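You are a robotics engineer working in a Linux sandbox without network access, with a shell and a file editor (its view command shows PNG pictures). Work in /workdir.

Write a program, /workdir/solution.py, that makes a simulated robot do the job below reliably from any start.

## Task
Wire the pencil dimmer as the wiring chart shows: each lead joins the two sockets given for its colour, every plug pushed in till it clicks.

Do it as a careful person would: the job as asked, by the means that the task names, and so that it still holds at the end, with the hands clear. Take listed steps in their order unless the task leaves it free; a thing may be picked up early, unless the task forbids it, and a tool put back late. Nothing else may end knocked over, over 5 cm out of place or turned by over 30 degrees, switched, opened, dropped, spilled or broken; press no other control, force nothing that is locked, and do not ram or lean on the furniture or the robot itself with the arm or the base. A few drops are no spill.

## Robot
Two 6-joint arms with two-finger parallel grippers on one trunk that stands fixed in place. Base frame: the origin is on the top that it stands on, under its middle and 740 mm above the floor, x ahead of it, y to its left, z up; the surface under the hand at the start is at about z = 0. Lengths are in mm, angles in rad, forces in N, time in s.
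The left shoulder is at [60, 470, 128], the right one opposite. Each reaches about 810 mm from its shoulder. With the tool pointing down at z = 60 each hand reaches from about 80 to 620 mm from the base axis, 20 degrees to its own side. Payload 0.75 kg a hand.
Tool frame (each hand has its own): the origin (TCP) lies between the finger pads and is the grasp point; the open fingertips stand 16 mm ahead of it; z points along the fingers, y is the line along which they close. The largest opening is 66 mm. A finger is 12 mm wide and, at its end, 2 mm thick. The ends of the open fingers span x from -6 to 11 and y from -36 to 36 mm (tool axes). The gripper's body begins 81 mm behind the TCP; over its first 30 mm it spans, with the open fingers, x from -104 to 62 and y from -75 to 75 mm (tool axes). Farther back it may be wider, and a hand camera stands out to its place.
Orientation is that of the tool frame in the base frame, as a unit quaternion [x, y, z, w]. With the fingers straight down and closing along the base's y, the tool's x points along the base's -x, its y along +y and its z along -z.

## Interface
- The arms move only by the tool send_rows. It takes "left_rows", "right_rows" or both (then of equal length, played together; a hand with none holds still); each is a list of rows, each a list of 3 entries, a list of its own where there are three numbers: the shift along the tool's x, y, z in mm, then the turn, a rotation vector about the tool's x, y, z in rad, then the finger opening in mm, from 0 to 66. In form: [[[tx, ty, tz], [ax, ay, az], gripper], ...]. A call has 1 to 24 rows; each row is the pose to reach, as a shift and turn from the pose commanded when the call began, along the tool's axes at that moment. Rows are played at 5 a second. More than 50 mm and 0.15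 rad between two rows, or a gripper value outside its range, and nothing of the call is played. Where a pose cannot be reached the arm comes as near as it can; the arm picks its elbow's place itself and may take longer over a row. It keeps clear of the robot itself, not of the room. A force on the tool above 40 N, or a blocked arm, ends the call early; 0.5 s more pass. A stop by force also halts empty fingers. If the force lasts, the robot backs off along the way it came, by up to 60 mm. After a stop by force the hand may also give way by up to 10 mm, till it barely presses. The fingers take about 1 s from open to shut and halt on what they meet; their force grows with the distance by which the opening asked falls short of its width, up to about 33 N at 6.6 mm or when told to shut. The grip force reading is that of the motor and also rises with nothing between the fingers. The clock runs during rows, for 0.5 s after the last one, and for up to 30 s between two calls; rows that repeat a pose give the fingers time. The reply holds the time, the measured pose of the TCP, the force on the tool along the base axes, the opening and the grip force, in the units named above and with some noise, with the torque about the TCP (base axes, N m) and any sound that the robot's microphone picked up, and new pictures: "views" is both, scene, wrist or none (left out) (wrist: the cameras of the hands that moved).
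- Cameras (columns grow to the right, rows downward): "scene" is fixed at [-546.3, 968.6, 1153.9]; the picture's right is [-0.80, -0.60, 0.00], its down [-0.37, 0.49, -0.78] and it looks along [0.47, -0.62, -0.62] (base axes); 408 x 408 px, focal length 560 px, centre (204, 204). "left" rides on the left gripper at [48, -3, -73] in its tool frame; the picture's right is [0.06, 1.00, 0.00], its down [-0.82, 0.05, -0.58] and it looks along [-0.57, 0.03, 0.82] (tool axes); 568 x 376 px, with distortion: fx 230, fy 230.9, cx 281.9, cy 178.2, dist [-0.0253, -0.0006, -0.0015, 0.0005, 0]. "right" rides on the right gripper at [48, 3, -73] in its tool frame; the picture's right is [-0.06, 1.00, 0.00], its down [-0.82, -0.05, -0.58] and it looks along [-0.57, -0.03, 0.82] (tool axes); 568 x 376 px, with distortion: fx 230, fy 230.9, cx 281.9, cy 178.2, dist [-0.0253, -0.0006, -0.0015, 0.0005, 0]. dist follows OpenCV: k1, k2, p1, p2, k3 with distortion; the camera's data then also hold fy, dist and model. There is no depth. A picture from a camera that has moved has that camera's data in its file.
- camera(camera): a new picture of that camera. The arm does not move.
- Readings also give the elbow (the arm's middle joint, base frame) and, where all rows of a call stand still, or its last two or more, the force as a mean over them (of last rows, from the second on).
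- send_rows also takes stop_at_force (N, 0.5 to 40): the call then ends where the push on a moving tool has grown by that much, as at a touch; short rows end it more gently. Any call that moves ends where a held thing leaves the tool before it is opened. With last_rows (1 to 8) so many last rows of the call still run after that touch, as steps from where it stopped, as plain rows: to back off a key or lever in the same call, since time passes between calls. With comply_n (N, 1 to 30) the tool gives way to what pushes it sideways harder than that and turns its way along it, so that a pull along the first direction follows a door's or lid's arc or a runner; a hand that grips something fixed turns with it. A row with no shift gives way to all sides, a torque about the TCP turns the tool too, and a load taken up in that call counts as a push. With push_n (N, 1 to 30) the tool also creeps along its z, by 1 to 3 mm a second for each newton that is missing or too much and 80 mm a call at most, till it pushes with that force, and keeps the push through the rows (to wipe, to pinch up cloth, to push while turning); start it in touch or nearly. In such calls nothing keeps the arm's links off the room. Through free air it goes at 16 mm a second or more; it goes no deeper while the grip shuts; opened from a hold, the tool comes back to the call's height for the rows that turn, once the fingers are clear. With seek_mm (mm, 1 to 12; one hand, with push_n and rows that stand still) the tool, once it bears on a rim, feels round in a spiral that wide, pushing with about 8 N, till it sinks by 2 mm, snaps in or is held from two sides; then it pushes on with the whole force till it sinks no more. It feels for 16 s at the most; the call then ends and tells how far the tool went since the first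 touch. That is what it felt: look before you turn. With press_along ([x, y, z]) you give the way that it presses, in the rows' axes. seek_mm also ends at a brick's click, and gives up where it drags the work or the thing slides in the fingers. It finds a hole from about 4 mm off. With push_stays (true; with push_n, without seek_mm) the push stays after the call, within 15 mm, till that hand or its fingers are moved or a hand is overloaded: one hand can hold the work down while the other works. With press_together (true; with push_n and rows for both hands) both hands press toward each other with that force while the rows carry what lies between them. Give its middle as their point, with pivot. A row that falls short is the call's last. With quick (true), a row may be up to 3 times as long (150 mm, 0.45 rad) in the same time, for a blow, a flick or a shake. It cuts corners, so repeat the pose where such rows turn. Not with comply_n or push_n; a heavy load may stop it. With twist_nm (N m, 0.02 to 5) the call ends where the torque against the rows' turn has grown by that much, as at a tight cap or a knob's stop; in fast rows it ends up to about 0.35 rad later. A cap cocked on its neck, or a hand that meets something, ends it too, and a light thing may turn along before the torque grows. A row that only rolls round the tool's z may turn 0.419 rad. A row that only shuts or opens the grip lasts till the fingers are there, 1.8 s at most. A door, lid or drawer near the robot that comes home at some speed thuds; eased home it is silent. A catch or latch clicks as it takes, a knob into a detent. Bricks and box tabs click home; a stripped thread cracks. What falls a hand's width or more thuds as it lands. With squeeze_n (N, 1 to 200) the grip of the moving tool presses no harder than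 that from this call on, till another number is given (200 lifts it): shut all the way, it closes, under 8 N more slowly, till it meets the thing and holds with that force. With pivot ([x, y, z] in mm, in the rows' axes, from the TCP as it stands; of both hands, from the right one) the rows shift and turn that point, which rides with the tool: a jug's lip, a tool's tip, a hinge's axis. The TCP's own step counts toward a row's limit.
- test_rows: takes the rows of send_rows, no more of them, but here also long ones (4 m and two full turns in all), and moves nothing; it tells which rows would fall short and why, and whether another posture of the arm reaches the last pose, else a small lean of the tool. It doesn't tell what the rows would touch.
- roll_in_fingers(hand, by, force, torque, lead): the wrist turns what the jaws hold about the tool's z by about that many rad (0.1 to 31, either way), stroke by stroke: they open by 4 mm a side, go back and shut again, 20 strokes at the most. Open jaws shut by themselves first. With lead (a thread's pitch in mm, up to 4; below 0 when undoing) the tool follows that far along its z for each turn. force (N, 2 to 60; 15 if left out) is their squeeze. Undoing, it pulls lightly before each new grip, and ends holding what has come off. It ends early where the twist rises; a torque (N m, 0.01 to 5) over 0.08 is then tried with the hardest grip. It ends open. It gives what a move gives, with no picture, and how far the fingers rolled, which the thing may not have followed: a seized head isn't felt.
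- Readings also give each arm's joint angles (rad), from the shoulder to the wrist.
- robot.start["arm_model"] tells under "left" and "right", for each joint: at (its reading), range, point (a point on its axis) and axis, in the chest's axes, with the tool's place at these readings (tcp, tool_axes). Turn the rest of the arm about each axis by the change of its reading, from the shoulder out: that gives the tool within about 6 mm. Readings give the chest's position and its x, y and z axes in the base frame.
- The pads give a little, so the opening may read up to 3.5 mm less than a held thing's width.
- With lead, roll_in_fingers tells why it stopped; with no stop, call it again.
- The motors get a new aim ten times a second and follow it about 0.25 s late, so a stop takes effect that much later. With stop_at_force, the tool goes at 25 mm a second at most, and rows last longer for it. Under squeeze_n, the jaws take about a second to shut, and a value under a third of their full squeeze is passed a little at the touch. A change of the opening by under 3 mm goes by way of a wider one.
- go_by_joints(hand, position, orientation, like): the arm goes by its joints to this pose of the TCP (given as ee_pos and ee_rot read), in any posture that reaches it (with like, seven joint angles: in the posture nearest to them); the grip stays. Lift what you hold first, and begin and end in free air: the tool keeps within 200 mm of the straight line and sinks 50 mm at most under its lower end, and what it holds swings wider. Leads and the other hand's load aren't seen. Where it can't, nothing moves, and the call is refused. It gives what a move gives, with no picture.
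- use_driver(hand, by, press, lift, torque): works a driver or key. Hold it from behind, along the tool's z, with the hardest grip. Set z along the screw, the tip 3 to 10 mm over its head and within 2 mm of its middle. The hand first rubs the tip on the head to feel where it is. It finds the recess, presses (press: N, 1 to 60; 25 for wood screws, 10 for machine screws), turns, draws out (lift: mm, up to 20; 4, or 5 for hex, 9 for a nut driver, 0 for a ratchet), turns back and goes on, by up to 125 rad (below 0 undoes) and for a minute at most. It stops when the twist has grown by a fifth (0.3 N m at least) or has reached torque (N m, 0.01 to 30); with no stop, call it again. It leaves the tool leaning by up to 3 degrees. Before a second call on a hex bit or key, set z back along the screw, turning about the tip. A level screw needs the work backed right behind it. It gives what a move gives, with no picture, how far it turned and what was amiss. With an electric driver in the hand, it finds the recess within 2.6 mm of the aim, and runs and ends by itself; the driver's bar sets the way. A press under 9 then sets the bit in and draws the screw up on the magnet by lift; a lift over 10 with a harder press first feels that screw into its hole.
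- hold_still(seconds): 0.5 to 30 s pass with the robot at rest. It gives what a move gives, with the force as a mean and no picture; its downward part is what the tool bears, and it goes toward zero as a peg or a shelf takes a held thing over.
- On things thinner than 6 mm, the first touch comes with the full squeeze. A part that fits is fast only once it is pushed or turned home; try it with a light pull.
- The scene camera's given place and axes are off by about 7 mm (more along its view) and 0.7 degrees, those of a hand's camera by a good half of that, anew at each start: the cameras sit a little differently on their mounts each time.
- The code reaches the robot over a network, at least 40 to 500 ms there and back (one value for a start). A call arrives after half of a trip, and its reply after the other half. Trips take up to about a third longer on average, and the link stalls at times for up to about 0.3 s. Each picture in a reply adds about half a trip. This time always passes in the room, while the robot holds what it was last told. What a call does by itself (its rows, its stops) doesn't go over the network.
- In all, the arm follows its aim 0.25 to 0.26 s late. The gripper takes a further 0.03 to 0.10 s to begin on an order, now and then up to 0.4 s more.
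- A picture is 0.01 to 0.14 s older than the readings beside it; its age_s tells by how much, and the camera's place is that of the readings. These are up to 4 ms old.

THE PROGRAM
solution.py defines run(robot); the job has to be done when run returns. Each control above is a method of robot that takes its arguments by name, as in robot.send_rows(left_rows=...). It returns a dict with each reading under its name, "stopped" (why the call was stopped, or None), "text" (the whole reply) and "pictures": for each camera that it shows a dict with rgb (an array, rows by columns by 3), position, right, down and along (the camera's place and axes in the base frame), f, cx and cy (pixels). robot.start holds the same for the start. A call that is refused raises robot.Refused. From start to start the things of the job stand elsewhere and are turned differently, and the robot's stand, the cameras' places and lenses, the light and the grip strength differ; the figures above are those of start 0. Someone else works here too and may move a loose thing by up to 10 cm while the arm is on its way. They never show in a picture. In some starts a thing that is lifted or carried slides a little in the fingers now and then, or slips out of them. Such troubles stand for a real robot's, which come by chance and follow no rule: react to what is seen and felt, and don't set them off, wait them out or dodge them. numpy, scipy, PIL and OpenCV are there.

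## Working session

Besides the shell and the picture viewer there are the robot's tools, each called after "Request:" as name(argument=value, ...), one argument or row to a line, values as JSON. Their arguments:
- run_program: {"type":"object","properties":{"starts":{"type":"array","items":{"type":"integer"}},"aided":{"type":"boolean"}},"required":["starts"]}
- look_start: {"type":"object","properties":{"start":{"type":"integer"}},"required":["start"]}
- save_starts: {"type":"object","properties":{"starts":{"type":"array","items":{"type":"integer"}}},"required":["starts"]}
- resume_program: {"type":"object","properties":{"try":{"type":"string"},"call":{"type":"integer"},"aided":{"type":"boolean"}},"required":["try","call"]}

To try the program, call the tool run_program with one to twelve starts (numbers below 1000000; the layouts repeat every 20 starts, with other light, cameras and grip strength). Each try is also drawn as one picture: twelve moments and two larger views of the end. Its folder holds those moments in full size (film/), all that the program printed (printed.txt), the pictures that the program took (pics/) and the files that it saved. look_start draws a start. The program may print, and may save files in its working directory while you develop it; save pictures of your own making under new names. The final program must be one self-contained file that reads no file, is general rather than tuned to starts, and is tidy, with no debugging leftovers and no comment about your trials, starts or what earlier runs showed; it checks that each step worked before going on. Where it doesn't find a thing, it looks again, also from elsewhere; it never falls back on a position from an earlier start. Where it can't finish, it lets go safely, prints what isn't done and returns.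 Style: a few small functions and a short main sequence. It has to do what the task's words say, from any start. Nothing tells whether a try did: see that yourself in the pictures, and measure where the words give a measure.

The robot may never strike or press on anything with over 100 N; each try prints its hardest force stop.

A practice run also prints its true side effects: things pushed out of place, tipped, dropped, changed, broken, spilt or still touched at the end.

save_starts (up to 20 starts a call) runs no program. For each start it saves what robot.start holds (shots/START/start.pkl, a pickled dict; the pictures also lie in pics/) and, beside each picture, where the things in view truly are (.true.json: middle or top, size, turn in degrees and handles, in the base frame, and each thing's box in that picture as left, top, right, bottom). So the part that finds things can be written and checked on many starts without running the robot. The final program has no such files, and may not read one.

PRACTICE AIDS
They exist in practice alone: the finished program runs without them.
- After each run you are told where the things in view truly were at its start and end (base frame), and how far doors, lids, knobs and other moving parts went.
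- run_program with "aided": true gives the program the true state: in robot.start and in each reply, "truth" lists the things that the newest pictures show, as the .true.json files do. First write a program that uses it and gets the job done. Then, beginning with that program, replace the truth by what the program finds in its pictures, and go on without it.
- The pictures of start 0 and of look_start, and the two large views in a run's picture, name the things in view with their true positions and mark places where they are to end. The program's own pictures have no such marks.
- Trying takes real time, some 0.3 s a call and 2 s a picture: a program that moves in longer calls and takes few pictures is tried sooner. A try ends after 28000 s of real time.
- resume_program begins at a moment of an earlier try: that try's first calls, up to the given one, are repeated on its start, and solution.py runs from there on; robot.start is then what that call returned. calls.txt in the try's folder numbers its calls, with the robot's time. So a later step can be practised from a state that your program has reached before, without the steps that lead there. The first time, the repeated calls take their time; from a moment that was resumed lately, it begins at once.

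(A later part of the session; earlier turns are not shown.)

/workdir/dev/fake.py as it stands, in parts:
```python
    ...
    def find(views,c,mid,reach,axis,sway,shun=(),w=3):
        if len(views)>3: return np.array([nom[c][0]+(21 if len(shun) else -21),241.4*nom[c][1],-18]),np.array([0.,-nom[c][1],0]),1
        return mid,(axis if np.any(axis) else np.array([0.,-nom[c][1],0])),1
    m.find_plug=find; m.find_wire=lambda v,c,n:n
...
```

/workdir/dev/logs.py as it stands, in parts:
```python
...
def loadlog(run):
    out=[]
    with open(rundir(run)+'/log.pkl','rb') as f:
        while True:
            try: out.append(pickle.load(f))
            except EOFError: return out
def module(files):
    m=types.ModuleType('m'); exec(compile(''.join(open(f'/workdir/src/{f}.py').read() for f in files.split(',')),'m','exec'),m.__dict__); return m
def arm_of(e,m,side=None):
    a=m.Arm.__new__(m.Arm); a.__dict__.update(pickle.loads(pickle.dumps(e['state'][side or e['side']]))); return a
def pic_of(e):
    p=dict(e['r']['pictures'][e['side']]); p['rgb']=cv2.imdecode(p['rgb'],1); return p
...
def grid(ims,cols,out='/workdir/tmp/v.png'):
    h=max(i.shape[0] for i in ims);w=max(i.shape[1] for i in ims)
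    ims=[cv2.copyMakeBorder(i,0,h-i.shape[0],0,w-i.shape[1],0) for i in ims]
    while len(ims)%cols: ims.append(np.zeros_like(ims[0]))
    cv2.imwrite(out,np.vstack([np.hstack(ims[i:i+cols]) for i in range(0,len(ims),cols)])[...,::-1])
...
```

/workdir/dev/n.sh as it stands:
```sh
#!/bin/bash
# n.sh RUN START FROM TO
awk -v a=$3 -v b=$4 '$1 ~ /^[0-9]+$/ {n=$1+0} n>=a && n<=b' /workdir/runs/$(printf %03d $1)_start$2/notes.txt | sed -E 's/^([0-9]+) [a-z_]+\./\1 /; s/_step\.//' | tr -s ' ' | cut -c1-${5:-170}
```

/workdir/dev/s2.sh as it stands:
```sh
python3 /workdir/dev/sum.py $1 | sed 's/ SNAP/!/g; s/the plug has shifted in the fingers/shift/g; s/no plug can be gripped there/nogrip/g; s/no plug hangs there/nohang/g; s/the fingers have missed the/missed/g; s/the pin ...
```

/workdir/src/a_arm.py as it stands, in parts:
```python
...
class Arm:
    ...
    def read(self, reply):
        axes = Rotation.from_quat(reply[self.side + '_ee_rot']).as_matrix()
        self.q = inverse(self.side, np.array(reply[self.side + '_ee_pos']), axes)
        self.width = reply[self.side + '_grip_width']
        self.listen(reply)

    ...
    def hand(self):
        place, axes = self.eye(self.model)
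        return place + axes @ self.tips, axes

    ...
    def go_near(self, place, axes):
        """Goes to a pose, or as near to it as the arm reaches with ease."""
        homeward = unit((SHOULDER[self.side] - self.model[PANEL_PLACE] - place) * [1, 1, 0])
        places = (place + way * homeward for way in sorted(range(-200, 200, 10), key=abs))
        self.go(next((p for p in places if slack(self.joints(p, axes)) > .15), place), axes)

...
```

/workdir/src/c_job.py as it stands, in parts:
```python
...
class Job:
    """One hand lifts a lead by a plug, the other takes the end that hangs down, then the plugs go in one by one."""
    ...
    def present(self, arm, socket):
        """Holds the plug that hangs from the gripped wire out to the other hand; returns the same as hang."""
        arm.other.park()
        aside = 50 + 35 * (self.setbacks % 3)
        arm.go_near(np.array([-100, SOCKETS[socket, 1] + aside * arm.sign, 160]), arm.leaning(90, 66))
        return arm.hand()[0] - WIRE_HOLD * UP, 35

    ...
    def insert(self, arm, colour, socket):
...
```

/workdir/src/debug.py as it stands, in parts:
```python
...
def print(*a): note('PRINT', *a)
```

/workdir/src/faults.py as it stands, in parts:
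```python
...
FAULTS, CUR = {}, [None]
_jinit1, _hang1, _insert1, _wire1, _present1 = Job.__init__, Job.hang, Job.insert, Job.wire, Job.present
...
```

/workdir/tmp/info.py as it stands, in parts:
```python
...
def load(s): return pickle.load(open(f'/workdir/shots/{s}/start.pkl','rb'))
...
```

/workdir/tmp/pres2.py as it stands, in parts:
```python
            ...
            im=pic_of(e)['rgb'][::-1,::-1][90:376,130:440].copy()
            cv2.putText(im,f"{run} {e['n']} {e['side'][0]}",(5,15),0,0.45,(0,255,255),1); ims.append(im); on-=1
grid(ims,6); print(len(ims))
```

```bash
cd /workdir && cat tmp/st.py; cat tmp/st2.py; sed -i 's/^        return mid,(axis if np.any(axis)/        if os.environ.get("KINK") and np.isscalar(sway) and sway==.4 and mid[2]>96: return mid,m.unit(np.array([.3,.3,-1])),1\n        return mid,(axis if np.any(axis)/' dev/fake.py; for sb in 0 1 2; do KINK=1 SB=$sb python3 dev/fake.py -45 -145 | grep -v LOW | cut -c1-150; done
```

```text
import sys; sys.path.insert(0,'/workdir/dev')
from logs import *
m=module('a_arm,b_see,c_job')
rows=[]
for d in sorted(glob.glob('/workdir/runs/01[6789]_*')):
    run=d.split('/')[-1].replace('_start',':')
    if run in('018:52',): continue
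    L=loadlog(run)
    for i in range(1,len(L)-14):
        if L[i-1]['tag'].endswith('measure_grip') and 'touch' in L[i]['tag']:
            side=L[i-1]['side']; a=arm_of(L[i],m,side); held=a.held; prior=L[i-1]['state'][side]['held']; seq=[]
            for e in L[i:i+25]:
                b=arm_of(e,m,side); P,R=b.hand(); tip=P+R@(held[0]+25*held[1]); s=np.linalg.norm(m.SOCKETS-tip,axis=1).argmin()
                dd=np.array([np.cross(R[:,1],m.UP),R[:,1]*b.sign,m.UP])@(tip-m.SOCKETS[s])
                if seq and seq[-1][0]=='touch.press' and not e['tag'].endswith('touch.press'): ok='push_home' in e['tag']; break
                seq.append(('.'.join(e['tag'].split('.')[-2:]),dd,b.width))
            k=[t for t,_,_ in seq].index('touch.press')
            depth=lambda h:h[0]@np.array([h[1][2],0,-h[1][0]])
            rows.append(dict(run=run,n=L[i]['n'],side=side,s=s,ok=ok,pre=seq[k-2][1],con=seq[k-1][1],end=seq[-1][1],zs=[t[1][2] for t in seq[k-1:]],gf=L[i]['r'][side+'_gripper_force'],w0=seq[0][2],w1=seq[-1][2],depth=depth(held),pdepth=depth(prior),along=held[0]@held[1],ang=m.grip_angle(held[1])))
pickle.dump(rows,open('/workdir/tmp/st.pkl','wb'))
import pickle,numpy as np,cv2
R=[r for r in pickle.load(open('/workdir/tmp/st.pkl','rb')) if not (r['run']=='019:118' and r['n']>260)]
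print(len(R),sum(not r['ok'] for r in R))
def plot(fx,fy,xr,yr,name):
    im=np.full((400,480,3),255,np.uint8); P=lambda x,y:(int((x-xr[0])/(xr[1]-xr[0])*480),int(400-(y-yr[0])/(yr[1]-yr[0])*400))
    for x in range(xr[0],xr[1]): cv2.line(im,P(x,yr[0]),P(x,yr[1]),(220,)*3 if x else (120,)*3); cv2.putText(im,str(x),(P(x,0)[0],395),0,.4,0)
    for y in range(yr[0],yr[1]): cv2.line(im,P(xr[0],y),P(xr[1],y),(220,)*3 if y else (120,)*3); cv2.putText(im,str(y),(2,P(0,y)[1]),0,.4,0)
    for r in sorted(R,key=lambda r:not r['ok']): cv2.circle(im,P(fx(r),fy(r)),2 if r['ok'] else 4,((200,100,0) if r['side']=='left' else (0,170,0)) if r['ok'] else (0,0,255),-1)
    cv2.putText(im,name,(30,15),0,.5,0); return im
j=lambda:np.random.uniform(-.04,.04)
cv2.imwrite('/workdir/tmp/v.png',np.vstack([np.hstack([plot(lambda r:r[k][0],lambda r:r[k][1],(-4,4),(-3,3),k+' forth/aside') for k in('pre','con','end')]),
 np.hstack([plot(lambda r:r['pdepth'],lambda r:r['depth'],(-3,9),(-3,11),'prior depth/depth'),plot(lambda r:r['depth'],lambda r:r['w0']+j(),(-3,11),(10,13),'depth/w0'),plot(lambda r:r['depth'],lambda r:r['end'][0],(-3,11),(-5,3),'depth/end forth')])]))
-45 time 660.7999999999998 {3: (30, 16), 5: (30, 15), 2: (40, 15), 4: (30, 16), 9: (0, 14), 11: (25, 15), 8: (30, 14), 10: (0, 14), 12: (10, 14), 6: (
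   pick_up:823 [463.2    8.96   0.26]
   grip:367 [13.43  8.96  0.25]
   take_plug:889 [22.25 44.05  0.31]
   let_go:926 [37.55 47.77  0.4 ]
   take_wire:894 [37.73 52.74  0.61]
-145 time 665.0000000000001 {3: (30, 16), 5: (50, 14), 2: (40, 15), 4: (30, 16), 9: (85, 13), 11: (20, 16), 8: (30, 14), 10: (0, 14), 12: (0, 16), 6: 
   pick_up:823 [371.65   8.96   0.33]
   grip:367 [13.43  8.96  0.26]
   sight:851 [20.36 23.17  0.34]
   take_plug:889 [22.25 44.05  0.28]
   leave:719 [66.73 18.05  0.17]
   let_go:926 [37.55 47.77  0.43]
   take_wire:894 [37.73 52.74  0.61]
   present:842 [21.06 87.82  0.39]
-45 time 668.9999999999998 {3: (30, 16), 5: (30, 15), 2: (40, 15), 4: (30, 16), 9: (0, 14), 11: (25, 15), 8: (30, 14), 10: (0, 14), 12: (10, 14), 6: (
   pick_up:823 [463.2    8.96   0.26]
   grip:367 [13.43  8.96  0.25]
   take_plug:889 [22.25 44.05  0.34]
   let_go:926 [37.55 47.77  0.42]
-145 time 671.3999999999999 {3: (30, 16), 5: (50, 14), 2: (40, 15), 4: (30, 16), 9: (85, 13), 11: (20, 16), 8: (30, 14), 10: (0, 14), 12: (0, 16), 6: 
   pick_up:823 [371.65   8.96   0.33]
   grip:367 [13.43  8.96  0.25]
   take_plug:885 [47.74 36.36  0.13]
   take_plug:889 [22.25 44.05  0.21]
   leave:719 [66.73 18.05  0.17]
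   let_go:926 [37.55 47.77  0.41]
-45 time 687.4000000000001 {3: (30, 16), 5: (30, 15), 2: (40, 15), 4: (30, 16), 9: (0, 14), 11: (25, 15), 8: (30, 14), 10: (0, 14), 12: (10, 14), 6: (
   pick_up:823 [463.2    8.96   0.26]
   grip:367 [13.43  8.96  0.25]
   take_plug:889 [22.25 44.05  0.37]
   let_go:926 [37.55 47.77  0.46]
-145 time 690.6 {3: (30, 16), 5: (50, 14), 2: (40, 15), 4: (30, 16), 9: (85, 13), 11: (20, 16), 8: (30, 14), 10: (0, 14), 12: (0, 16), 6: (60, 15), 7:
   pick_up:823 [371.65   8.96   0.33]
   grip:367 [13.43  8.96  0.26]
   take_plug:885 [47.74 20.23  0.28]
   take_plug:889 [22.25 44.05  0.28]
   leave:719 [66.73 18.05  0.17]
   let_go:926 [37.54 47.77  0.4 ]
```

```bash
cd /workdir && sed -i 's/aside = 50 + 35 \* (self.setbacks % 3)/aside = 70 + 20 * (self.setbacks % 3)/' src/c_job.py && python3 dev/fake.py -45 -95 -145 | grep -v LOW | cut -c1-100; sed -i "s#glob.glob('/workdir/runs/01\[6789\]_\*')#glob.glob('/workdir/runs/'+sys.argv[1]+'_*')#" tmp/st.py && python3 tmp/st.py 022 && python3 tmp/st2.py && python3 - <<'E'
import pickle,numpy as np
np.set_printoptions(precision=1,suppress=True,linewidth=200)
R=pickle.load(open('/workdir/tmp/st.pkl','rb'))
for a,b in zip(R,R[1:]):
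    if not a['ok']: print(a['run'],a['n'],a['side'][0],a['s']+1,'con',a['con'],'end',a['end'],'ang',round(a['ang']),'| next',b['ok'],b['con'],b['end'])
E
```

```text
-45 time 600.5999999999999 {3: (30, 16), 5: (30, 15), 2: (40, 15), 4: (30, 16), 9: (0, 14), 11: (25,
   pick_up:823 [463.2    8.96   0.26]
   grip:367 [13.43  8.96  0.25]
   take_plug:889 [22.25 50.62  0.33]
   take_wire:894 [37.73 52.74  0.61]
   let_go:926 [ 37.55 100.06   0.41]
-95 time 600.9999999999999 {3: (30, 16), 5: (30, 15), 2: (40, 15), 4: (30, 16), 9: (0, 14), 11: (25,
   pick_up:823 [416.94   8.96   0.26]
   grip:367 [13.43  8.96  0.26]
   take_plug:889 [22.25 51.02  0.28]
   take_wire:894 [37.73 52.74  0.61]
   let_go:926 [37.55 99.93  0.4 ]
-145 time 604.1999999999999 {3: (30, 16), 5: (50, 14), 2: (40, 15), 4: (30, 16), 9: (85, 13), 11: (2
   pick_up:823 [371.65   8.96   0.33]
   grip:367 [11.79  8.96  0.26]
   sight:851 [36.01 23.17  0.38]
   take_plug:885 [46.97 37.17  0.14]
   take_plug:889 [21.03 51.02  0.2 ]
   leave:719 [66.73 18.05  0.17]
   take_wire:894 [37.73 52.74  0.61]
   present:842 [39.57 87.82  0.39]
   let_go:926 [33.1  99.76  0.41]
98 8
022:106 1352 l 1 con [-1.2  1.   0.4] end [-1.9  1.2 -0.1] ang 52 | next True [ 1.  -0.5 -1.3] [-1.1 -0.7 -5.4]
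022:106 1797 r 6 con [0.5 1.7 0. ] end [-0.5  1.4 -0.4] ang 53 | next False [-1.   1.8 -0. ] [-0.5  1.4 -0.4]
022:106 1814 r 6 con [-1.   1.8 -0. ] end [-0.5  1.4 -0.4] ang 53 | next False [-0.2  0.8 -0.5] [-0.3  0.1 -1. ]
022:106 1830 r 6 con [-0.2  0.8 -0.5] end [-0.3  0.1 -1. ] ang 52 | next True [-1.5  1.6 -0.5] [-2.3 -0.6 -4.6]
022:45 342 l 8 con [-1.3  0.4 -0.9] end [-1.   1.3 -2.9] ang 52 | next False [ 1.5 -2.5 -1.1] [ 1.5 -2.  -2. ]
022:45 359 l 8 con [ 1.5 -2.5 -1.1] end [ 1.5 -2.  -2. ] ang 51 | next True [ 0.9 -0.8 -1.3] [-0.5  0.8 -6. ]
022:51 271 r 11 con [-0.7  0.8 -0.1] end [-0.9 -0.4 -1.7] ang 52 | next True [-2.7  0.5 -0.8] [-2.7 -0.6 -5.9]
022:51 604 r 12 con [-0.8  0.1 -0.1] end [ 0.5 -0.1 -3.7] ang 51 | next True [-2.4 -0.6 -1. ] [-1.9  0.1 -5.7]
```

View /workdir/tmp/v.png

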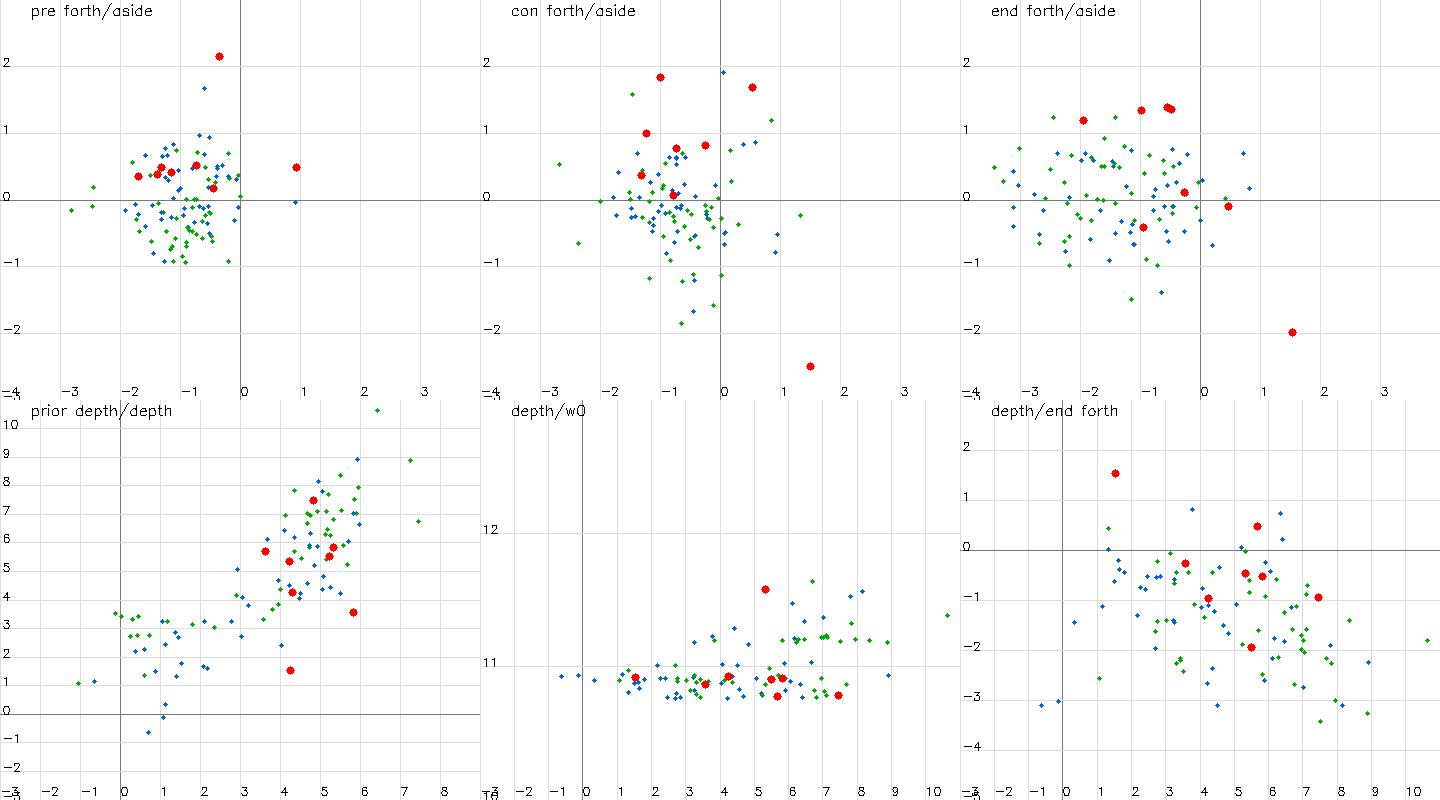

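```bash
cd /workdir && sed -i 's/aside = 70 + 20 \* (self.setbacks % 3)/aside = 60 + 25 * (self.setbacks % 3)/' src/c_job.py && cp src/faults.py src/faults2.py && cat >> src/faults2.py <<'E'
MAXREC = 7
def _jinit3(j, robot):
    _jinit1(j, robot); FAULTS.update(red='high', blue='high')
_missing1 = Job.missing
Job.__init__, Job.missing = _jinit3, lambda j, w: [c for c in _missing1(j, w) if c in ('red', 'blue')]
E
python3 dev/mk2.py a_arm,b_see,c_job,debug,faults2
```

```text
(no output)
```

Request:
run_program(
  starts=[45,51,106,52,40,19],
  aided=true,
)

```text
start 45: the program ran to its end; ended at 319 s after 207 calls; force stops 0; side effects: blue patch a is still touched; blue patch is still touched; picture: runs/023_start45/film.png
truly, at the start (base frame, mm): red patch lead middle [237.0, 290.0, 15.0]; red banana plug middle [216.0, 196.0, 18.0], turned 178.0 degrees; red banana plug middle [258.0, 196.0, 18.0], turned 178.0 degrees; yellow patch lead middle [237.0, -380.0, 15.0]; yellow banana plug middle [216.0, -286.0, 18.0], turned 178.0 degrees; yellow banana plug middle [258.0, -286.0, 18.0], turned 178.0 degrees; green patch lead middle [335.0, 290.0, 15.0]; green banana plug middle [314.0, 196.0, 18.0], turned 178.0 degrees; green banana plug middle [356.0, 196.0, 18.0], turned 178.0 degrees; blue patch lead middle [335.0, -380.0, 15.0]; blue banana plug middle [314.0, -286.0, 18.0], turned 178.0 degrees; blue banana plug middle [356.0, -286.0, 18.0], turned 178.0 degrees; orange patch lead middle [433.0, 290.0, 15.0]; orange banana plug middle [412.0, 196.0, 18.0], turned 178.0 degrees; orange banana plug middle [454.0, 196.0, 18.0], turned 178.0 degrees; black patch lead middle [433.0, -380.0, 15.0]
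truly, at the end (base frame, mm): red patch lead middle [237.0, 290.0, 15.0]; red banana plug middle [216.0, 197.0, 18.0], turned 178.0 degrees; yellow patch lead middle [237.0, -380.0, 15.0]; yellow banana plug middle [216.0, -286.0, 18.0], turned 178.0 degrees; yellow banana plug middle [258.0, -286.0, 18.0], turned 178.0 degrees; green patch lead middle [335.0, 290.0, 15.0]; green banana plug middle [314.0, 197.0, 18.0], turned 178.0 degrees; green banana plug middle [356.0, 197.0, 18.0], turned 178.0 degrees; blue patch lead middle [241.0, 8.0, 280.0]; blue banana plug middle [223.0, 0.0, 360.0], turned 73.0 degrees; blue banana plug middle [229.0, 6.0, 124.0], turned 173.0 degrees; orange patch lead middle [433.0, 290.0, 15.0]; orange banana plug middle [412.0, 197.0, 18.0], turned 178.0 degrees; orange banana plug middle [454.0, 197.0, 18.0], turned 178.0 degrees; black patch lead middle [433.0, -380.0, 15.0]; black banana plug middle [412.0, -286.0, 18.0], turned 178.0 degrees

start 51: the program ran to its end; ended at 273 s after 183 calls; force stops 0; side effects: blue patch b is still touched; blue patch is still touched; picture: runs/023_start51/film.png
truly, at the start (base frame, mm): red patch lead middle [237.0, 190.0, 15.0]; red banana plug middle [216.0, 96.0, 18.0], turned 178.0 degrees; red banana plug middle [258.0, 96.0, 18.0], turned 178.0 degrees; yellow patch lead middle [237.0, -480.0, 15.0]; yellow banana plug middle [216.0, -386.0, 18.0], turned 178.0 degrees; yellow banana plug middle [258.0, -386.0, 18.0], turned 178.0 degrees; green patch lead middle [335.0, 190.0, 15.0]; green banana plug middle [314.0, 96.0, 18.0], turned 178.0 degrees; green banana plug middle [356.0, 96.0, 18.0], turned 178.0 degrees; blue patch lead middle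 [335.0, -480.0, 15.0]; blue banana plug middle [314.0, -386.0, 18.0], turned 178.0 degrees; blue banana plug middle [356.0, -386.0, 18.0], turned 178.0 degrees; orange patch lead middle [433.0, 190.0, 15.0]; orange banana plug middle [412.0, 96.0, 18.0], turned 178.0 degrees; orange banana plug middle [454.0, 96.0, 18.0], turned 178.0 degrees; black patch lead middle [433.0, -480.0, 15.0]
truly, at the end (base frame, mm): red patch lead middle [237.0, 190.0, 15.0]; red banana plug middle [216.0, 96.0, 18.0], turned 178.0 degrees; red banana plug middle [258.0, 96.0, 18.0], turned 178.0 degrees; yellow patch lead middle [237.0, -480.0, 15.0]; yellow banana plug middle [216.0, -386.0, 18.0], turned 178.0 degrees; yellow banana plug middle [258.0, -386.0, 18.0], turned 178.0 degrees; green patch lead middle [335.0, 190.0, 15.0]; green banana plug middle [314.0, 96.0, 18.0], turned 178.0 degrees; green banana plug middle [356.0, 96.0, 18.0], turned 178.0 degrees; blue patch lead middle [221.0, 16.0, 277.0]; blue banana plug middle [226.0, 18.0, 121.0], turned -65.0 degrees; blue banana plug middle [222.0, -3.0, 355.0], turned 39.0 degrees; orange patch lead middle [433.0, 190.0, 15.0]; orange banana plug middle [412.0, 96.0, 18.0], turned 178.0 degrees; orange banana plug middle [454.0, 96.0, 18.0], turned 178.0 degrees; black patch lead middle [433.0, -480.0, 15.0]

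start 106: the program ran to its end; ended at 334 s after 185 calls; force stops 0; side effects: blue patch b is still touched; blue patch is still touched; picture: runs/023_start106/film.png
truly, at the start (base frame, mm): red patch lead middle [237.0, 190.0, 15.0]; red banana plug middle [216.0, 97.0, 18.0], turned 178.0 degrees; red banana plug middle [258.0, 97.0, 18.0], turned 178.0 degrees; yellow patch lead middle [237.0, -479.0, 15.0]; yellow banana plug middle [216.0, -386.0, 18.0], turned 178.0 degrees; yellow banana plug middle [258.0, -386.0, 18.0], turned 178.0 degrees; green patch lead middle [335.0, 190.0, 15.0]; green banana plug middle [314.0, 97.0, 18.0], turned 178.0 degrees; green banana plug middle [356.0, 97.0, 18.0], turned 178.0 degrees; blue patch lead middle [335.0, -480.0, 15.0]; blue banana plug middle [314.0, -386.0, 18.0], turned 178.0 degrees; blue banana plug middle [356.0, -386.0, 18.0], turned 178.0 degrees; orange patch lead middle [433.0, 190.0, 15.0]; orange banana plug middle [412.0, 97.0, 18.0], turned 178.0 degrees; orange banana plug middle [454.0, 97.0, 18.0], turned 178.0 degrees; black patch lead middle [433.0, -479.0, 15.0]
truly, at the end (base frame, mm): yellow patch lead middle [237.0, -479.0, 15.0]; yellow banana plug middle [216.0, -386.0, 18.0], turned 179.0 degrees; yellow banana plug middle [258.0, -386.0, 18.0], turned 179.0 degrees; green patch lead middle [335.0, 190.0, 15.0]; green banana plug middle [314.0, 97.0, 18.0], turned 179.0 degrees; green banana plug middle [356.0, 97.0, 18.0], turned 179.0 degrees; blue patch lead middle [219.0, 12.0, 278.0]; blue banana plug middle [222.0, 14.0, 121.0], turned -75.0 degrees; blue banana plug middle [222.0, -6.0, 357.0], turned 48.0 degrees; orange patch lead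 middle [433.0, 190.0, 15.0]; orange banana plug middle [412.0, 97.0, 18.0], turned 179.0 degrees; orange banana plug middle [454.0, 97.0, 18.0], turned 177.0 degrees; black patch lead middle [433.0, -479.0, 15.0]; black banana plug middle [412.0, -386.0, 18.0], turned 178.0 degrees; black banana plug middle [454.0, -386.0, 18.0], turned 178.0 degrees; dimmer panel middle [335.0, -145.0, 38.0], turned -90.0 degrees

start 52: the program ran to its end; ended at 301 s after 189 calls; force stops 0; side effects: blue patch b is still touched; blue patch is still touched; picture: runs/023_start52/film.png
truly, at the start (base frame, mm): red patch lead middle [237.0, 240.0, 15.0]; red banana plug middle [216.0, 146.0, 18.0], turned 178.0 degrees; red banana plug middle [258.0, 146.0, 18.0], turned 178.0 degrees; yellow patch lead middle [237.0, -430.0, 15.0]; yellow banana plug middle [216.0, -336.0, 18.0], turned 178.0 degrees; yellow banana plug middle [258.0, -336.0, 18.0], turned 178.0 degrees; green patch lead middle [335.0, 240.0, 15.0]; green banana plug middle [314.0, 146.0, 18.0], turned 178.0 degrees; green banana plug middle [356.0, 146.0, 18.0], turned 178.0 degrees; blue patch lead middle [335.0, -430.0, 15.0]; blue banana plug middle [314.0, -336.0, 18.0], turned 178.0 degrees; blue banana plug middle [356.0, -336.0, 18.0], turned 178.0 degrees; orange patch lead middle [433.0, 240.0, 15.0]; orange banana plug middle [412.0, 146.0, 18.0], turned 178.0 degrees; orange banana plug middle [454.0, 146.0, 18.0], turned 178.0 degrees; black patch lead middle [433.0, -430.0, 15.0]
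truly, at the end (base frame, mm): red patch lead middle [237.0, 240.0, 15.0]; red banana plug middle [216.0, 146.0, 18.0], turned 178.0 degrees; red banana plug middle [258.0, 146.0, 18.0], turned 178.0 degrees; yellow patch lead middle [237.0, -430.0, 15.0]; yellow banana plug middle [216.0, -336.0, 18.0], turned 178.0 degrees; yellow banana plug middle [258.0, -336.0, 18.0], turned 178.0 degrees; green patch lead middle [335.0, 240.0, 15.0]; green banana plug middle [314.0, 146.0, 18.0], turned 178.0 degrees; green banana plug middle [356.0, 146.0, 18.0], turned 178.0 degrees; blue patch lead middle [224.0, 18.0, 278.0]; blue banana plug middle [215.0, 3.0, 124.0], turned -37.0 degrees; blue banana plug middle [222.0, -3.0, 358.0], turned 157.0 degrees; orange patch lead middle [433.0, 240.0, 15.0]; orange banana plug middle [412.0, 146.0, 18.0], turned 178.0 degrees; orange banana plug middle [454.0, 146.0, 18.0], turned 178.0 degrees; black patch lead middle [433.0, -430.0, 15.0]

start 40: the program ran to its end; ended at 286 s after 171 calls; force stops 0; side effects: blue patch a is still touched; blue patch is still touched; picture: runs/023_start40/film.png
truly, at the start (base frame, mm): red patch lead middle [237.0, 240.0, 15.0]; red banana plug middle [216.0, 146.0, 18.0], turned 178.0 degrees; red banana plug middle [258.0, 146.0, 18.0], turned 178.0 degrees; yellow patch lead middle [237.0, -430.0, 15.0]; yellow banana plug middle [216.0, -336.0, 18.0], turned 178.0 degrees; yellow banana plug middle [258.0, -336.0, 18.0], turned 178.0 degrees; green patch lead middle [335.0, 240.0, 15.0]; green banana plug middle [314.0, 146.0, 18.0], turned 178.0 degrees; green banana plug middle [356.0, 146.0, 18.0], turned 178.0 degrees; blue patch lead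 middle [335.0, -430.0, 15.0]; blue banana plug middle [314.0, -336.0, 18.0], turned 178.0 degrees; blue banana plug middle [356.0, -336.0, 18.0], turned 178.0 degrees; orange patch lead middle [433.0, 240.0, 15.0]; orange banana plug middle [412.0, 146.0, 18.0], turned 178.0 degrees; orange banana plug middle [454.0, 146.0, 18.0], turned 178.0 degrees; black patch lead middle [433.0, -430.0, 15.0]
truly, at the end (base frame, mm): red patch lead middle [237.0, 240.0, 15.0]; red banana plug middle [216.0, 147.0, 18.0], turned 177.0 degrees; red banana plug middle [258.0, 147.0, 18.0], turned 177.0 degrees; yellow patch lead middle [237.0, -430.0, 15.0]; yellow banana plug middle [216.0, -336.0, 18.0], turned 178.0 degrees; yellow banana plug middle [258.0, -336.0, 18.0], turned 178.0 degrees; green patch lead middle [335.0, 240.0, 15.0]; green banana plug middle [314.0, 147.0, 18.0], turned 177.0 degrees; green banana plug middle [356.0, 147.0, 18.0], turned 177.0 degrees; blue patch lead middle [241.0, 20.0, 286.0]; blue banana plug middle [224.0, 2.0, 360.0], turned 108.0 degrees; blue banana plug middle [226.0, 20.0, 130.0], turned -127.0 degrees; orange patch lead middle [433.0, 240.0, 15.0]; orange banana plug middle [412.0, 147.0, 18.0], turned 177.0 degrees; orange banana plug middle [454.0, 147.0, 18.0], turned 177.0 degrees; black patch lead middle [433.0, -430.0, 15.0]

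start 19: the program ran to its end; ended at 465 s after 305 calls; force stops 0; side effects: blue patch b is still touched; blue patch is still touched; picture: runs/023_start19/film.png
truly, at the start (base frame, mm): red patch lead middle [237.0, 190.0, 15.0]; red banana plug middle [216.0, 97.0, 18.0], turned 178.0 degrees; red banana plug middle [258.0, 97.0, 18.0], turned 178.0 degrees; yellow patch lead middle [237.0, -479.0, 15.0]; yellow banana plug middle [216.0, -386.0, 18.0], turned 178.0 degrees; yellow banana plug middle [258.0, -386.0, 18.0], turned 178.0 degrees; green patch lead middle [335.0, 190.0, 15.0]; green banana plug middle [314.0, 97.0, 18.0], turned 178.0 degrees; green banana plug middle [356.0, 97.0, 18.0], turned 178.0 degrees; blue patch lead middle [335.0, -480.0, 15.0]; blue banana plug middle [314.0, -386.0, 18.0], turned 178.0 degrees; blue banana plug middle [356.0, -386.0, 18.0], turned 178.0 degrees; orange patch lead middle [433.0, 190.0, 15.0]; orange banana plug middle [412.0, 97.0, 18.0], turned 178.0 degrees; orange banana plug middle [454.0, 97.0, 18.0], turned 178.0 degrees; black patch lead middle [433.0, -479.0, 15.0]
truly, at the end (base frame, mm): red patch lead middle [237.0, 190.0, 15.0]; red banana plug middle [216.0, 97.0, 18.0], turned -180.0 degrees; red banana plug middle [258.0, 97.0, 18.0], turned -180.0 degrees; yellow patch lead middle [237.0, -479.0, 15.0]; yellow banana plug middle [216.0, -386.0, 18.0], turned 176.0 degrees; yellow banana plug middle [258.0, -386.0, 18.0], turned 176.0 degrees; green patch lead middle [335.0, 190.0, 15.0]; green banana plug middle [314.0, 97.0, 18.0], turned -180.0 degrees; green banana plug middle [356.0, 97.0, 18.0], turned -180.0 degrees; blue patch lead middle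 [224.0, 16.0, 278.0]; blue banana plug middle [228.0, 20.0, 122.0], turned -2.0 degrees; blue banana plug middle [229.0, 4.0, 358.0], turned 51.0 degrees; orange patch lead middle [433.0, 190.0, 15.0]; orange banana plug middle [412.0, 97.0, 18.0], turned -180.0 degrees; orange banana plug middle [454.0, 97.0, 18.0], turned -180.0 degrees; black patch lead middle [433.0, -479.0, 15.0]
```

```bash
cd /workdir; tail -22 runs/023_start45/notes.txt | cut -c1-200; bash dev/s2.sh 023
```

```text
    ~~~~~~~~^^^^^^^^^^^^^^^^^^^^^^^^
  File "solution.py", line 1208, in _wire2
    CUR[0] = colour; _wire1(j, colour, sockets)
                     ~~~~~~^^^^^^^^^^^^^^^^^^^^
  File "solution.py", line 1021, in wire
    self.step(colour, sockets)
    ~~~~~~~~~^^^^^^^^^^^^^^^^^
  File "solution.py", line 1181, in _step
    try: _step0(j, colour, sockets)
         ~~~~~~^^^^^^^^^^^^^^^^^^^^
  File "solution.py", line 988, in step
    self.insert(*[(arm, colour, s) for arm, s in ready.items()][0])
    ~~~~~~~~~~~^^^^^^^^^^^^^^^^^^^^^^^^^^^^^^^^^^^^^^^^^^^^^^^^^^^^
  File "solution.py", line 1222, in _insert2
    other = j.other(arm)
            ^^^^^^^
AttributeError: 'Job' object has no attribute 'other'

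PRINT EXC ^^^^^
AttributeError: 'Job' object has no attribute 'other'

cpu 37.029616094000005
023_start106 chart ok 
  blue: |26 |65 THUD, THUD, THUD *FAULT high* |83 |122 |138 |143 |161 |167 |185 
  PRINT EXC ^^^^^ 
023_start19 chart ok 
  blue: |26 |65 THUD *FAULT high* |83 *reach* |124 *missed plug* |178 *nogrip* |220 |260 |281 |287 |305 
  PRINT EXC ^^^^^ 
023_start40 chart ok 
  blue: |26 |65 THUD, THUD *FAULT high* |83 |123 |149 |154 |171 
  PRINT EXC ^^^^^ 
023_start45 chart ok 
  blue: |26 |65 THUD *FAULT high* |83 |124 *reach* |150 |164 |169 |183 |189 |207 
  PRINT EXC ^^^^^ 
023_start51 chart ok 
  blue: |26 |65 THUD, THUD *FAULT high* |83 |122 |138 |143 |159 |165 |183 
  PRINT EXC ^^^^^ 
023_start52 chart ok 
  blue: |26 |65 THUD *FAULT high* |83 |123 |146 |151 |165 |171 |189 
  PRINT EXC ^^^^^ 
```

```bash
cd /workdir && sed -i 's/j\.other(arm)/arm.other/' src/faults.py src/faults2.py; for s in 106 19 40 45 51 52; do echo == $s; bash dev/n.sh 23 $s 120 400 150 | grep -B1 "take_plug.go \|take_wire.look_at\|STEP\|SETB" | grep "FIND\|STEP\|SETB" | cut -c1-110; grep "FIND" runs/023_start$s/notes.txt | tail -1 | cut -c1-90; done; bash dev/n.sh 23 45 138 152 150 | cut -c1-150;  bash dev/n.sh 23 19 108 126 150 | cut -c1-150; grep -h REFUSED runs/023*/notes.txt
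```

```text
== 106
STEP blue [] [(90, array([ 1.8, -0. , -6.3])), None]
 FIND [130, 132] blue 1.13 [-116.3 114.2 85.8] [ 5 5 -100] err [ 0.3 -0.8 0.2] ang [3.9 0.2]
STEP blue [] [(90, array([ 1.8, -0. , -6.3])), (52, array([ 3.3, -0. , -2.6]))]
STEP blue [] [None, (52, array([ 3.3, -0. , -2.6]))]
 FIND [153, 155] blue 0.70 [-114.4 166.4 112.8] [ 9 -61 -78] err [-1. -0.2 1.2] ang [31.6 16.4]
STEP blue [] [(52, array([ 0.7, -0. , -4.4])), (52, array([ 3.3, -0. , -2.6]))]
STEP blue [] [None, (52, array([ 3.3, -0. , -2.6]))]
STEP blue [] ['by its wire', (52, array([ 3.3, -0. , -2.6]))]
  FIND [174, 176] blue 0.88 [-108.8  156.9   85.4] [  8 -35 -93] err [ 2.6 -0.5  1.6] ang 
== 19
STEP blue [] [None, None]
SETBACK the fingers have missed the plug
STEP blue [] [None, None]
 FIND [207, 209] blue 0.00 [102.1 136.1 1. ] [0 0 0] err [ -92.6 -163.2 77.7] ang [0. 0.]
SETBACK no plug can be gripped there
STEP blue [] [None, None]
STEP blue [] [None, (47, array([-3.5, -0. , 4.4]))]
 FIND [273, 275] blue 0.79 [-111.5 175.6 107.1] [ 44 -48 -76] err [-0.5 -1.1 -0.1] ang [37.1 -3.9]
STEP blue [] [(51, array([-2. , 0. , -1.5])), (47, array([-3.5, -0. , 4.4]))]
STEP blue [] [None, (47, array([-3.5, -0. , 4.4]))]
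STEP blue [] ['by its wire', (47, array([-3.5, -0. , 4.4]))]
  FIND [294, 296] blue 0.95 [-105.4  164.7   85.6] [ 24 -27 -93] err [ 0.3 -0.6  0.4] ang 
== 40
STEP blue [] [(110, array([ 2.1, -0. , -4. ])), None]
 FIND [140, 142] blue 0.83 [-79.3 43.5 91.7] [ -8 64 -76] err [-1.4 -0.4 -0.7] ang [ 19.3 -31.8]
STEP blue [] [(110, array([ 2.1, -0. , -4. ])), (51, array([ 0.1, 0. , -1.7]))]
STEP blue [] [None, (51, array([ 0.1, 0. , -1.7]))]
STEP blue [] ['by its wire', (51, array([ 0.1, 0. , -1.7]))]
  FIND [160, 162] blue 1.38 [-100.6  125.4   93.9] [-27 -15 -95] err [ 0.  -0.5  0.1] ang 
== 45
STEP blue [] [(90, array([-0. , 0. , -6.4])), None]
 FIND [140, 142] blue 0.84 [-83.5 -3.7 85.1] [ 33 57 -75] err [ 0.5 0.1 -0.1] ang [ 35.5 -13.5]
SETBACK a pose is out of reach
STEP blue [] [(90, array([-0. , 0. , -6.4])), None]
 FIND [156, 158] blue 0.94 [-104.5 -6.3 83.1] [ 59 30 -75] err [ 0.1 0.6 -0.1] ang [36.4 11.4]
STEP blue [] [(90, array([-0. , 0. , -6.4])), (51, array([-0.4, -0. , -1. ]))]
STEP blue [] [None, (51, array([-0.4, -0. , -1. ]))]
 FIND [175, 177] blue 1.40 [-91.9 67.9 97.9] [-53 11 -84] err [-1.2 -0. 0.1] ang [-26.3 16.7]
STEP blue [] [(52, array([ 4.2, -0. , -3.5])), (51, array([-0.4, -0. , -1. ]))]
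STEP blue [] [None, (51, array([-0.4, -0. , -1. ]))]
STEP blue [] ['by its wire', (51, array([-0.4, -0. , -1. ]))]
  FIND [196, 198] blue 1.35 [-98.5  59.4  86.6] [-26 -13 -96] err [-0.6  0.1  0.4] ang [-5
== 51
STEP blue [] [(90, array([ 1.7, -0. , -6.9])), None]
 FIND [130, 132] blue 1.24 [-119.6 111.9 82.8] [ 4 3 -100] err [-0.5 -0.3 0.2] ang [2.6 0.2]
STEP blue [] [(90, array([ 1.7, -0. , -6.9])), (52, array([ 6.5, 0. , -2.5]))]
STEP blue [] [None, (52, array([ 6.5, 0. , -2.5]))]
 FIND [151, 153] blue 0.77 [-113.2 172.5 112.1] [ 5 -67 -74] err [-0.4 0.2 -0.1] ang [38.1 -5.5]
STEP blue [] [(52, array([ 1.5, -0. , -3.6])), (52, array([ 6.5, 0. , -2.5]))]
STEP blue [] [None, (52, array([ 6.5, 0. , -2.5]))]
STEP blue [] ['by its wire', (52, array([ 6.5, 0. , -2.5]))]
  FIND [172, 174] blue 1.09 [-107.7  162.8   85.7] [  3 -33 -94] err [ 0.4 -0.   0.3] ang 
== 52
STEP blue [] [(90, array([ 2.5, -0. , -5. ])), None]
 FIND [138, 140] blue 0.98 [-79.5 90.2 91.8] [ -4 12 -99] err [ 1.2 -0.3 0.3] ang [ 5. -1.5]
STEP blue [] [(90, array([ 2.5, -0. , -5. ])), (52, array([ 3.7, -0. , -2.4]))]
STEP blue [] [None, (52, array([ 3.7, -0. , -2.4]))]
 FIND [157, 159] blue 1.15 [-108.4 123.7 121.6] [-24 -39 -89] err [-0. 0.5 0.4] ang [ 5.9 25.3]
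STEP blue [] [(52, array([ 4.4, -0. , -2.8])), (52, array([ 3.7, -0. , -2.4]))]
STEP blue [] [None, (52, array([ 3.7, -0. , -2.4]))]
STEP blue [] ['by its wire', (52, array([ 3.7, -0. , -2.4]))]
  FIND [178, 180] blue 1.20 [-112.   109.3   87.5] [-20 -20 -96] err [-0.2 -0.2  0.5] ang 
138 sight.look_at LOOK R moved [-1.5 -0.2 0.1]
 FIND [136, 138] blue 0.69 [-83.5 -4.8 85.5] [ 32 56 -77] err [-0.4 1. -0.5] ang [36. -7.5]
139 go_near.go R 218.0 [-62.8 -95. 163.2] lag [ -7 0 -9 14 5 -11] F [-5 -2 0] w 66.0
140 sight.look_at LOOK R moved [-0.3 -0.4 -0.4]
 FIND [138, 140] blue 0.76 [-83.3 -4.6 85.2] [ 32 55 -77] err [-0.8 0.6 -0.2] ang [27.5 24.2]
141 go_near.go R 222.2 [-139.9 -52.4 127.3] lag [ 4 -21 4 -13 -4 7] F [ 0 12 3] w 66.0
142 sight.look_at LOOK R moved [-1. 0.6 0.5]
 FIND [140, 142] blue 0.84 [-83.5 -3.7 85.1] [ 33 57 -75] err [ 0.5 0.1 -0.1] ang [ 35.5 -13.5]
SETBACK a pose is out of reach
PRINT blue lead: a pose is out of reach
145 _wire2.wire.recover LOOK L moved [-0.7 -1.2 -1.3]
146 release.grip R 227.2 [-141.2 -52.2 126.6] lag [ 1 -20 -1 -10 2 8] F [-1 9 1] w 43.9
147 go_near.go R 228.2 [-172.2 -80.9 155.1] lag [ 3 -23 -19 7 5 -9] F [ 2 1 -9] w 43.9
150 recover.park R 232.2 [ -78.4 -261. 162.7] lag [ -6 3 -17 3 3 1] F [-8 -5 -7] w 66.0
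STEP blue [] [(90, array([-0. , 0. , -6.4])), None]
151 _hang2.hang.park R 233.0 [ -77.9 -261.4 162.9] lag [ 1 4 -17 -2 3 5] F [-8 -5 -8] w 66.0
152 go_near.go L 234.8 [-105.9 37.4 309.1] lag [ 4 -35 -8 -15 5 9] F [ 5 -16 9] w 10.9
108 choose_plug.look_around LOOK R moved [-0.7 2.3 0.1]
109 look_around.park R 156.7 [ -80.3 -151.9 163.9] lag [ -5 -14 0 -6 -8 -9] F [5 6 6] w 66.1
 FIND [104, 106, 108] blue 1.23 [-100.5 137.3 5. ] [41 91 -7] err [ 0.9 -0.3 1. ] ang [ 4. -1.9]
 FIND [104, 106, 108] blue 0.74 [-112.8 115.8 8. ] [-59 -81 0] err [ -1.7 3.1 -23.7] ang [ 1.5 13.2]
 FIND [104, 106, 108] blue 0.58 [102. 101. 1.] [-6 31 95] err [ -15.3 -200.5 45.3] ang [-53. 15.4]
110 go_near.go R 169.4 [-100.2 131.5 142.4] lag [ 3 0 -20 6 -5 -8] F [ -6 -14 -4] w 66.1
111 go_near.go R 170.4 [-107.9 102.6 70.5] lag [ -3 -28 5 0 -4 -3] F [ 5 12 2] w 66.1
112 pick_up.look_at LOOK R moved [-0.5 -0.5 -1.3]
113 go_near.go R 174.7 [-134.2 146.5 75. ] lag [ 4 -4 -16 -7 6 7] F [ -3 -19 -5] w 66.1
114 pick_up.look_at LOOK R moved [-0.8 0.3 -0.1]
 FIND [112, 114] blue 1.25 [-100.9 137.7 6.2] [38 92 2] err [-0.3 0.2 1.2] ang [-0.9 -0.4]
SETBACK a pose is out of reach
PRINT blue lead: a pose is out of reach
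115 release.grip L 176.7 [-80.6 446.7 161.5] lag [ 7 -15 -5 -5 -5 11] F [ 2 -3 0] w 66.1
116 go_near.go L 177.7 [-86.7 450.8 210.7] lag [ -3 -15 -22 3 9 -3] F [ 0 2 -9] w 66.1
119 recover.park L 180.7 [-79.9 445.6 163.7] lag [ 6 -16 3 -2 -8 5] F [ 6 -7 7] w 66.1
120 release.grip R 181.8 [-134.5 147.5 75.2] lag [ 2 -10 -6 -3 -1 3] F [-1 -8 0] w 28.1
121 go_near.go R 182.9 [-146.7 151.2 126.6] lag [ 7 -1 -20 -4 7 -1] F [ -3 -22 -7] w 28.1
124 recover.park R 187.5 [ -78.1 -150.8 162.3] lag [-12 -27 5 8 -7 -16] F [6 7 6] w 66.1
STEP blue [] [None, None]
125 go_near.go L 189.3 [ 38.5 252.5 167.4] lag [ -2 1 -27 3 9 -6] F [-12 16 -11] w 66.1
126 choose_plug.look_around LOOK L moved [ 0.9 -1.6 0.2]
```

```bash
cd /workdir && cat > tmp/pres3.py <<'E'
import sys; sys.path.insert(0,'/workdir/dev')
from logs import *
ims=[]
for run in sys.argv[1:]:
    L=loadlog(run)
    for e in L:
        if 'side' in e and 'take_wire' in e['tag']:
            im=pic_of(e)['rgb'][::-1,::-1][:,150:420].copy()
            cv2.putText(im,f"{run} {e['n']} {e['side'][0]}",(5,15),0,0.45,(0,255,255),1); ims.append(im)
grid(ims,6); print(len(ims))
E
python3 tmp/pres3.py 023:106 023:19 023:40 023:45 023:51 023:52
```

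```text
12
```

View /workdir/tmp/v.png

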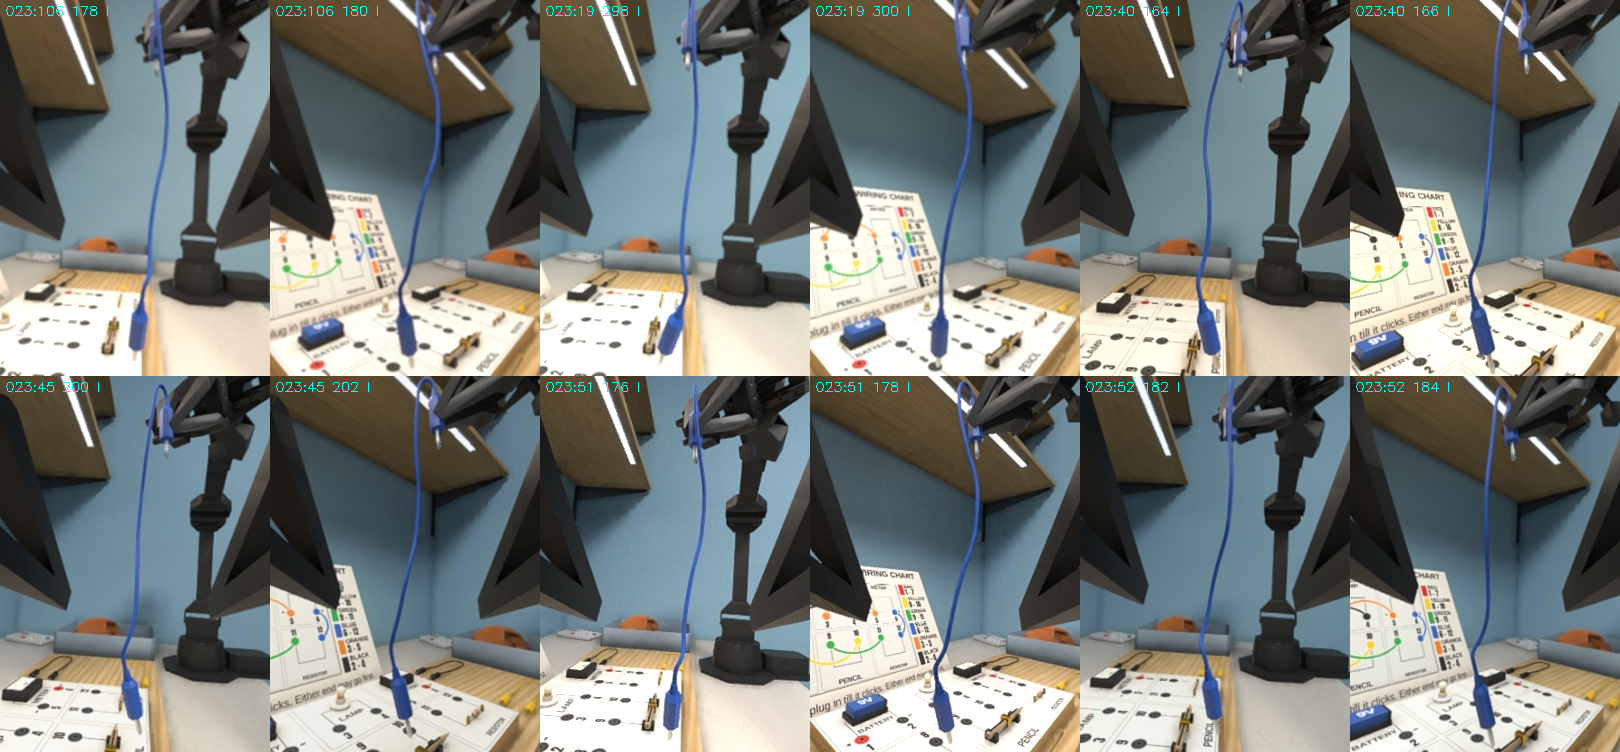

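```bash
cd /workdir && cat > tmp/lg.py <<'E'
import sys; sys.path.insert(0,'/workdir/dev')
from logs import *
m=module('a_arm,b_see,c_job')
np.set_printoptions(precision=1,suppress=True,linewidth=200)
for run in sys.argv[1:]:
    L=loadlog(run)
    for i,e in enumerate(L):
        if e['tag'].endswith('let_go.go_near.go') and 'move_both' in L[i-1]['tag']:
            for f in L[i-1:i+2]:
                o=[]
                for s in('left','right'):
                    a=arm_of(f,m,s); a.read(f['r']); o+=[a.hand()[0],np.array(f['r'][s+'_force'])]
                print(run,f['n'],*o,o[0]-o[2])
E
python3 tmp/lg.py 023:106 023:19 023:40 023:45 023:52
```

```text
023:106 164 [-100.7  191.7  126.2] [-1.4 -0.9  4.1] [-111.3  141.3  323.2] [ -1.8 -16.3 -13.6] [  10.6   50.4 -197.1]
023:106 165 [-110.7  161.1   68.6] [-2.7 11.9  2.4] [-111.4  141.9  323.3] [-1.2 -9.6 -8.1] [   0.7   19.2 -254.6]
023:106 166 [-111.4  160.6   67.7] [ 1.5  2.6 -1. ] [-111.3  141.9  323.2] [-2.  -9.  -6.7] [  -0.    18.6 -255.6]
023:19 284 [-100.9  192.2  125.8] [-2.2 -2.   5.1] [-109.4  141.4  321.5] [ -1.8 -14.4 -12.2] [   8.5   50.8 -195.7]
023:19 285 [-109.7  162.1   67.2] [-3.6 13.8  1.3] [-109.2  142.4  320.5] [ -1.7 -11.9 -10.7] [  -0.5   19.7 -253.3]
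023:19 286 [-110.6  161.5   65.3] [-3.1 13.2 -0.2] [-109.2  142.6  320.8] [ -1.  -11.4  -9.9] [  -1.4   18.9 -255.5]
023:45 186 [-99.7  94.4 124.4] [-1.2 -1.4  4.9] [-110.1   42.7  323.5] [ -2.  -14.5 -12.4] [  10.4   51.7 -199.1]
023:45 187 [-108.3   61.2   70.7] [-2.2  9.5  2. ] [-110.3   43.3  322.6] [ -0.6 -12.1 -11.1] [   2.    17.9 -251.8]
023:45 188 [-109.    59.4   69.4] [-2.9  5.   3.9] [-110.3   43.4  322.8] [ -1.7 -10.6  -9.5] [   1.3   16.  -253.4]
023:52 168 [-101.2  144.5  124.5] [-1.9 -1.4  4.4] [-110.3   91.3  321.9] [ -0.7 -15.7 -11.9] [   9.1   53.2 -197.4]
023:52 169 [-110.6  110.6   68.2] [-3.  10.3  2.4] [-110.5   92.4  321.2] [ -2.1 -13.5 -12.4] [  -0.1   18.2 -253. ]
023:52 170 [-111.3  110.5   66.8] [-2.5  8.9  0.5] [-110.5   92.5  321.4] [ -0.9 -13.3 -10.7] [  -0.8   18.  -254.6]
```

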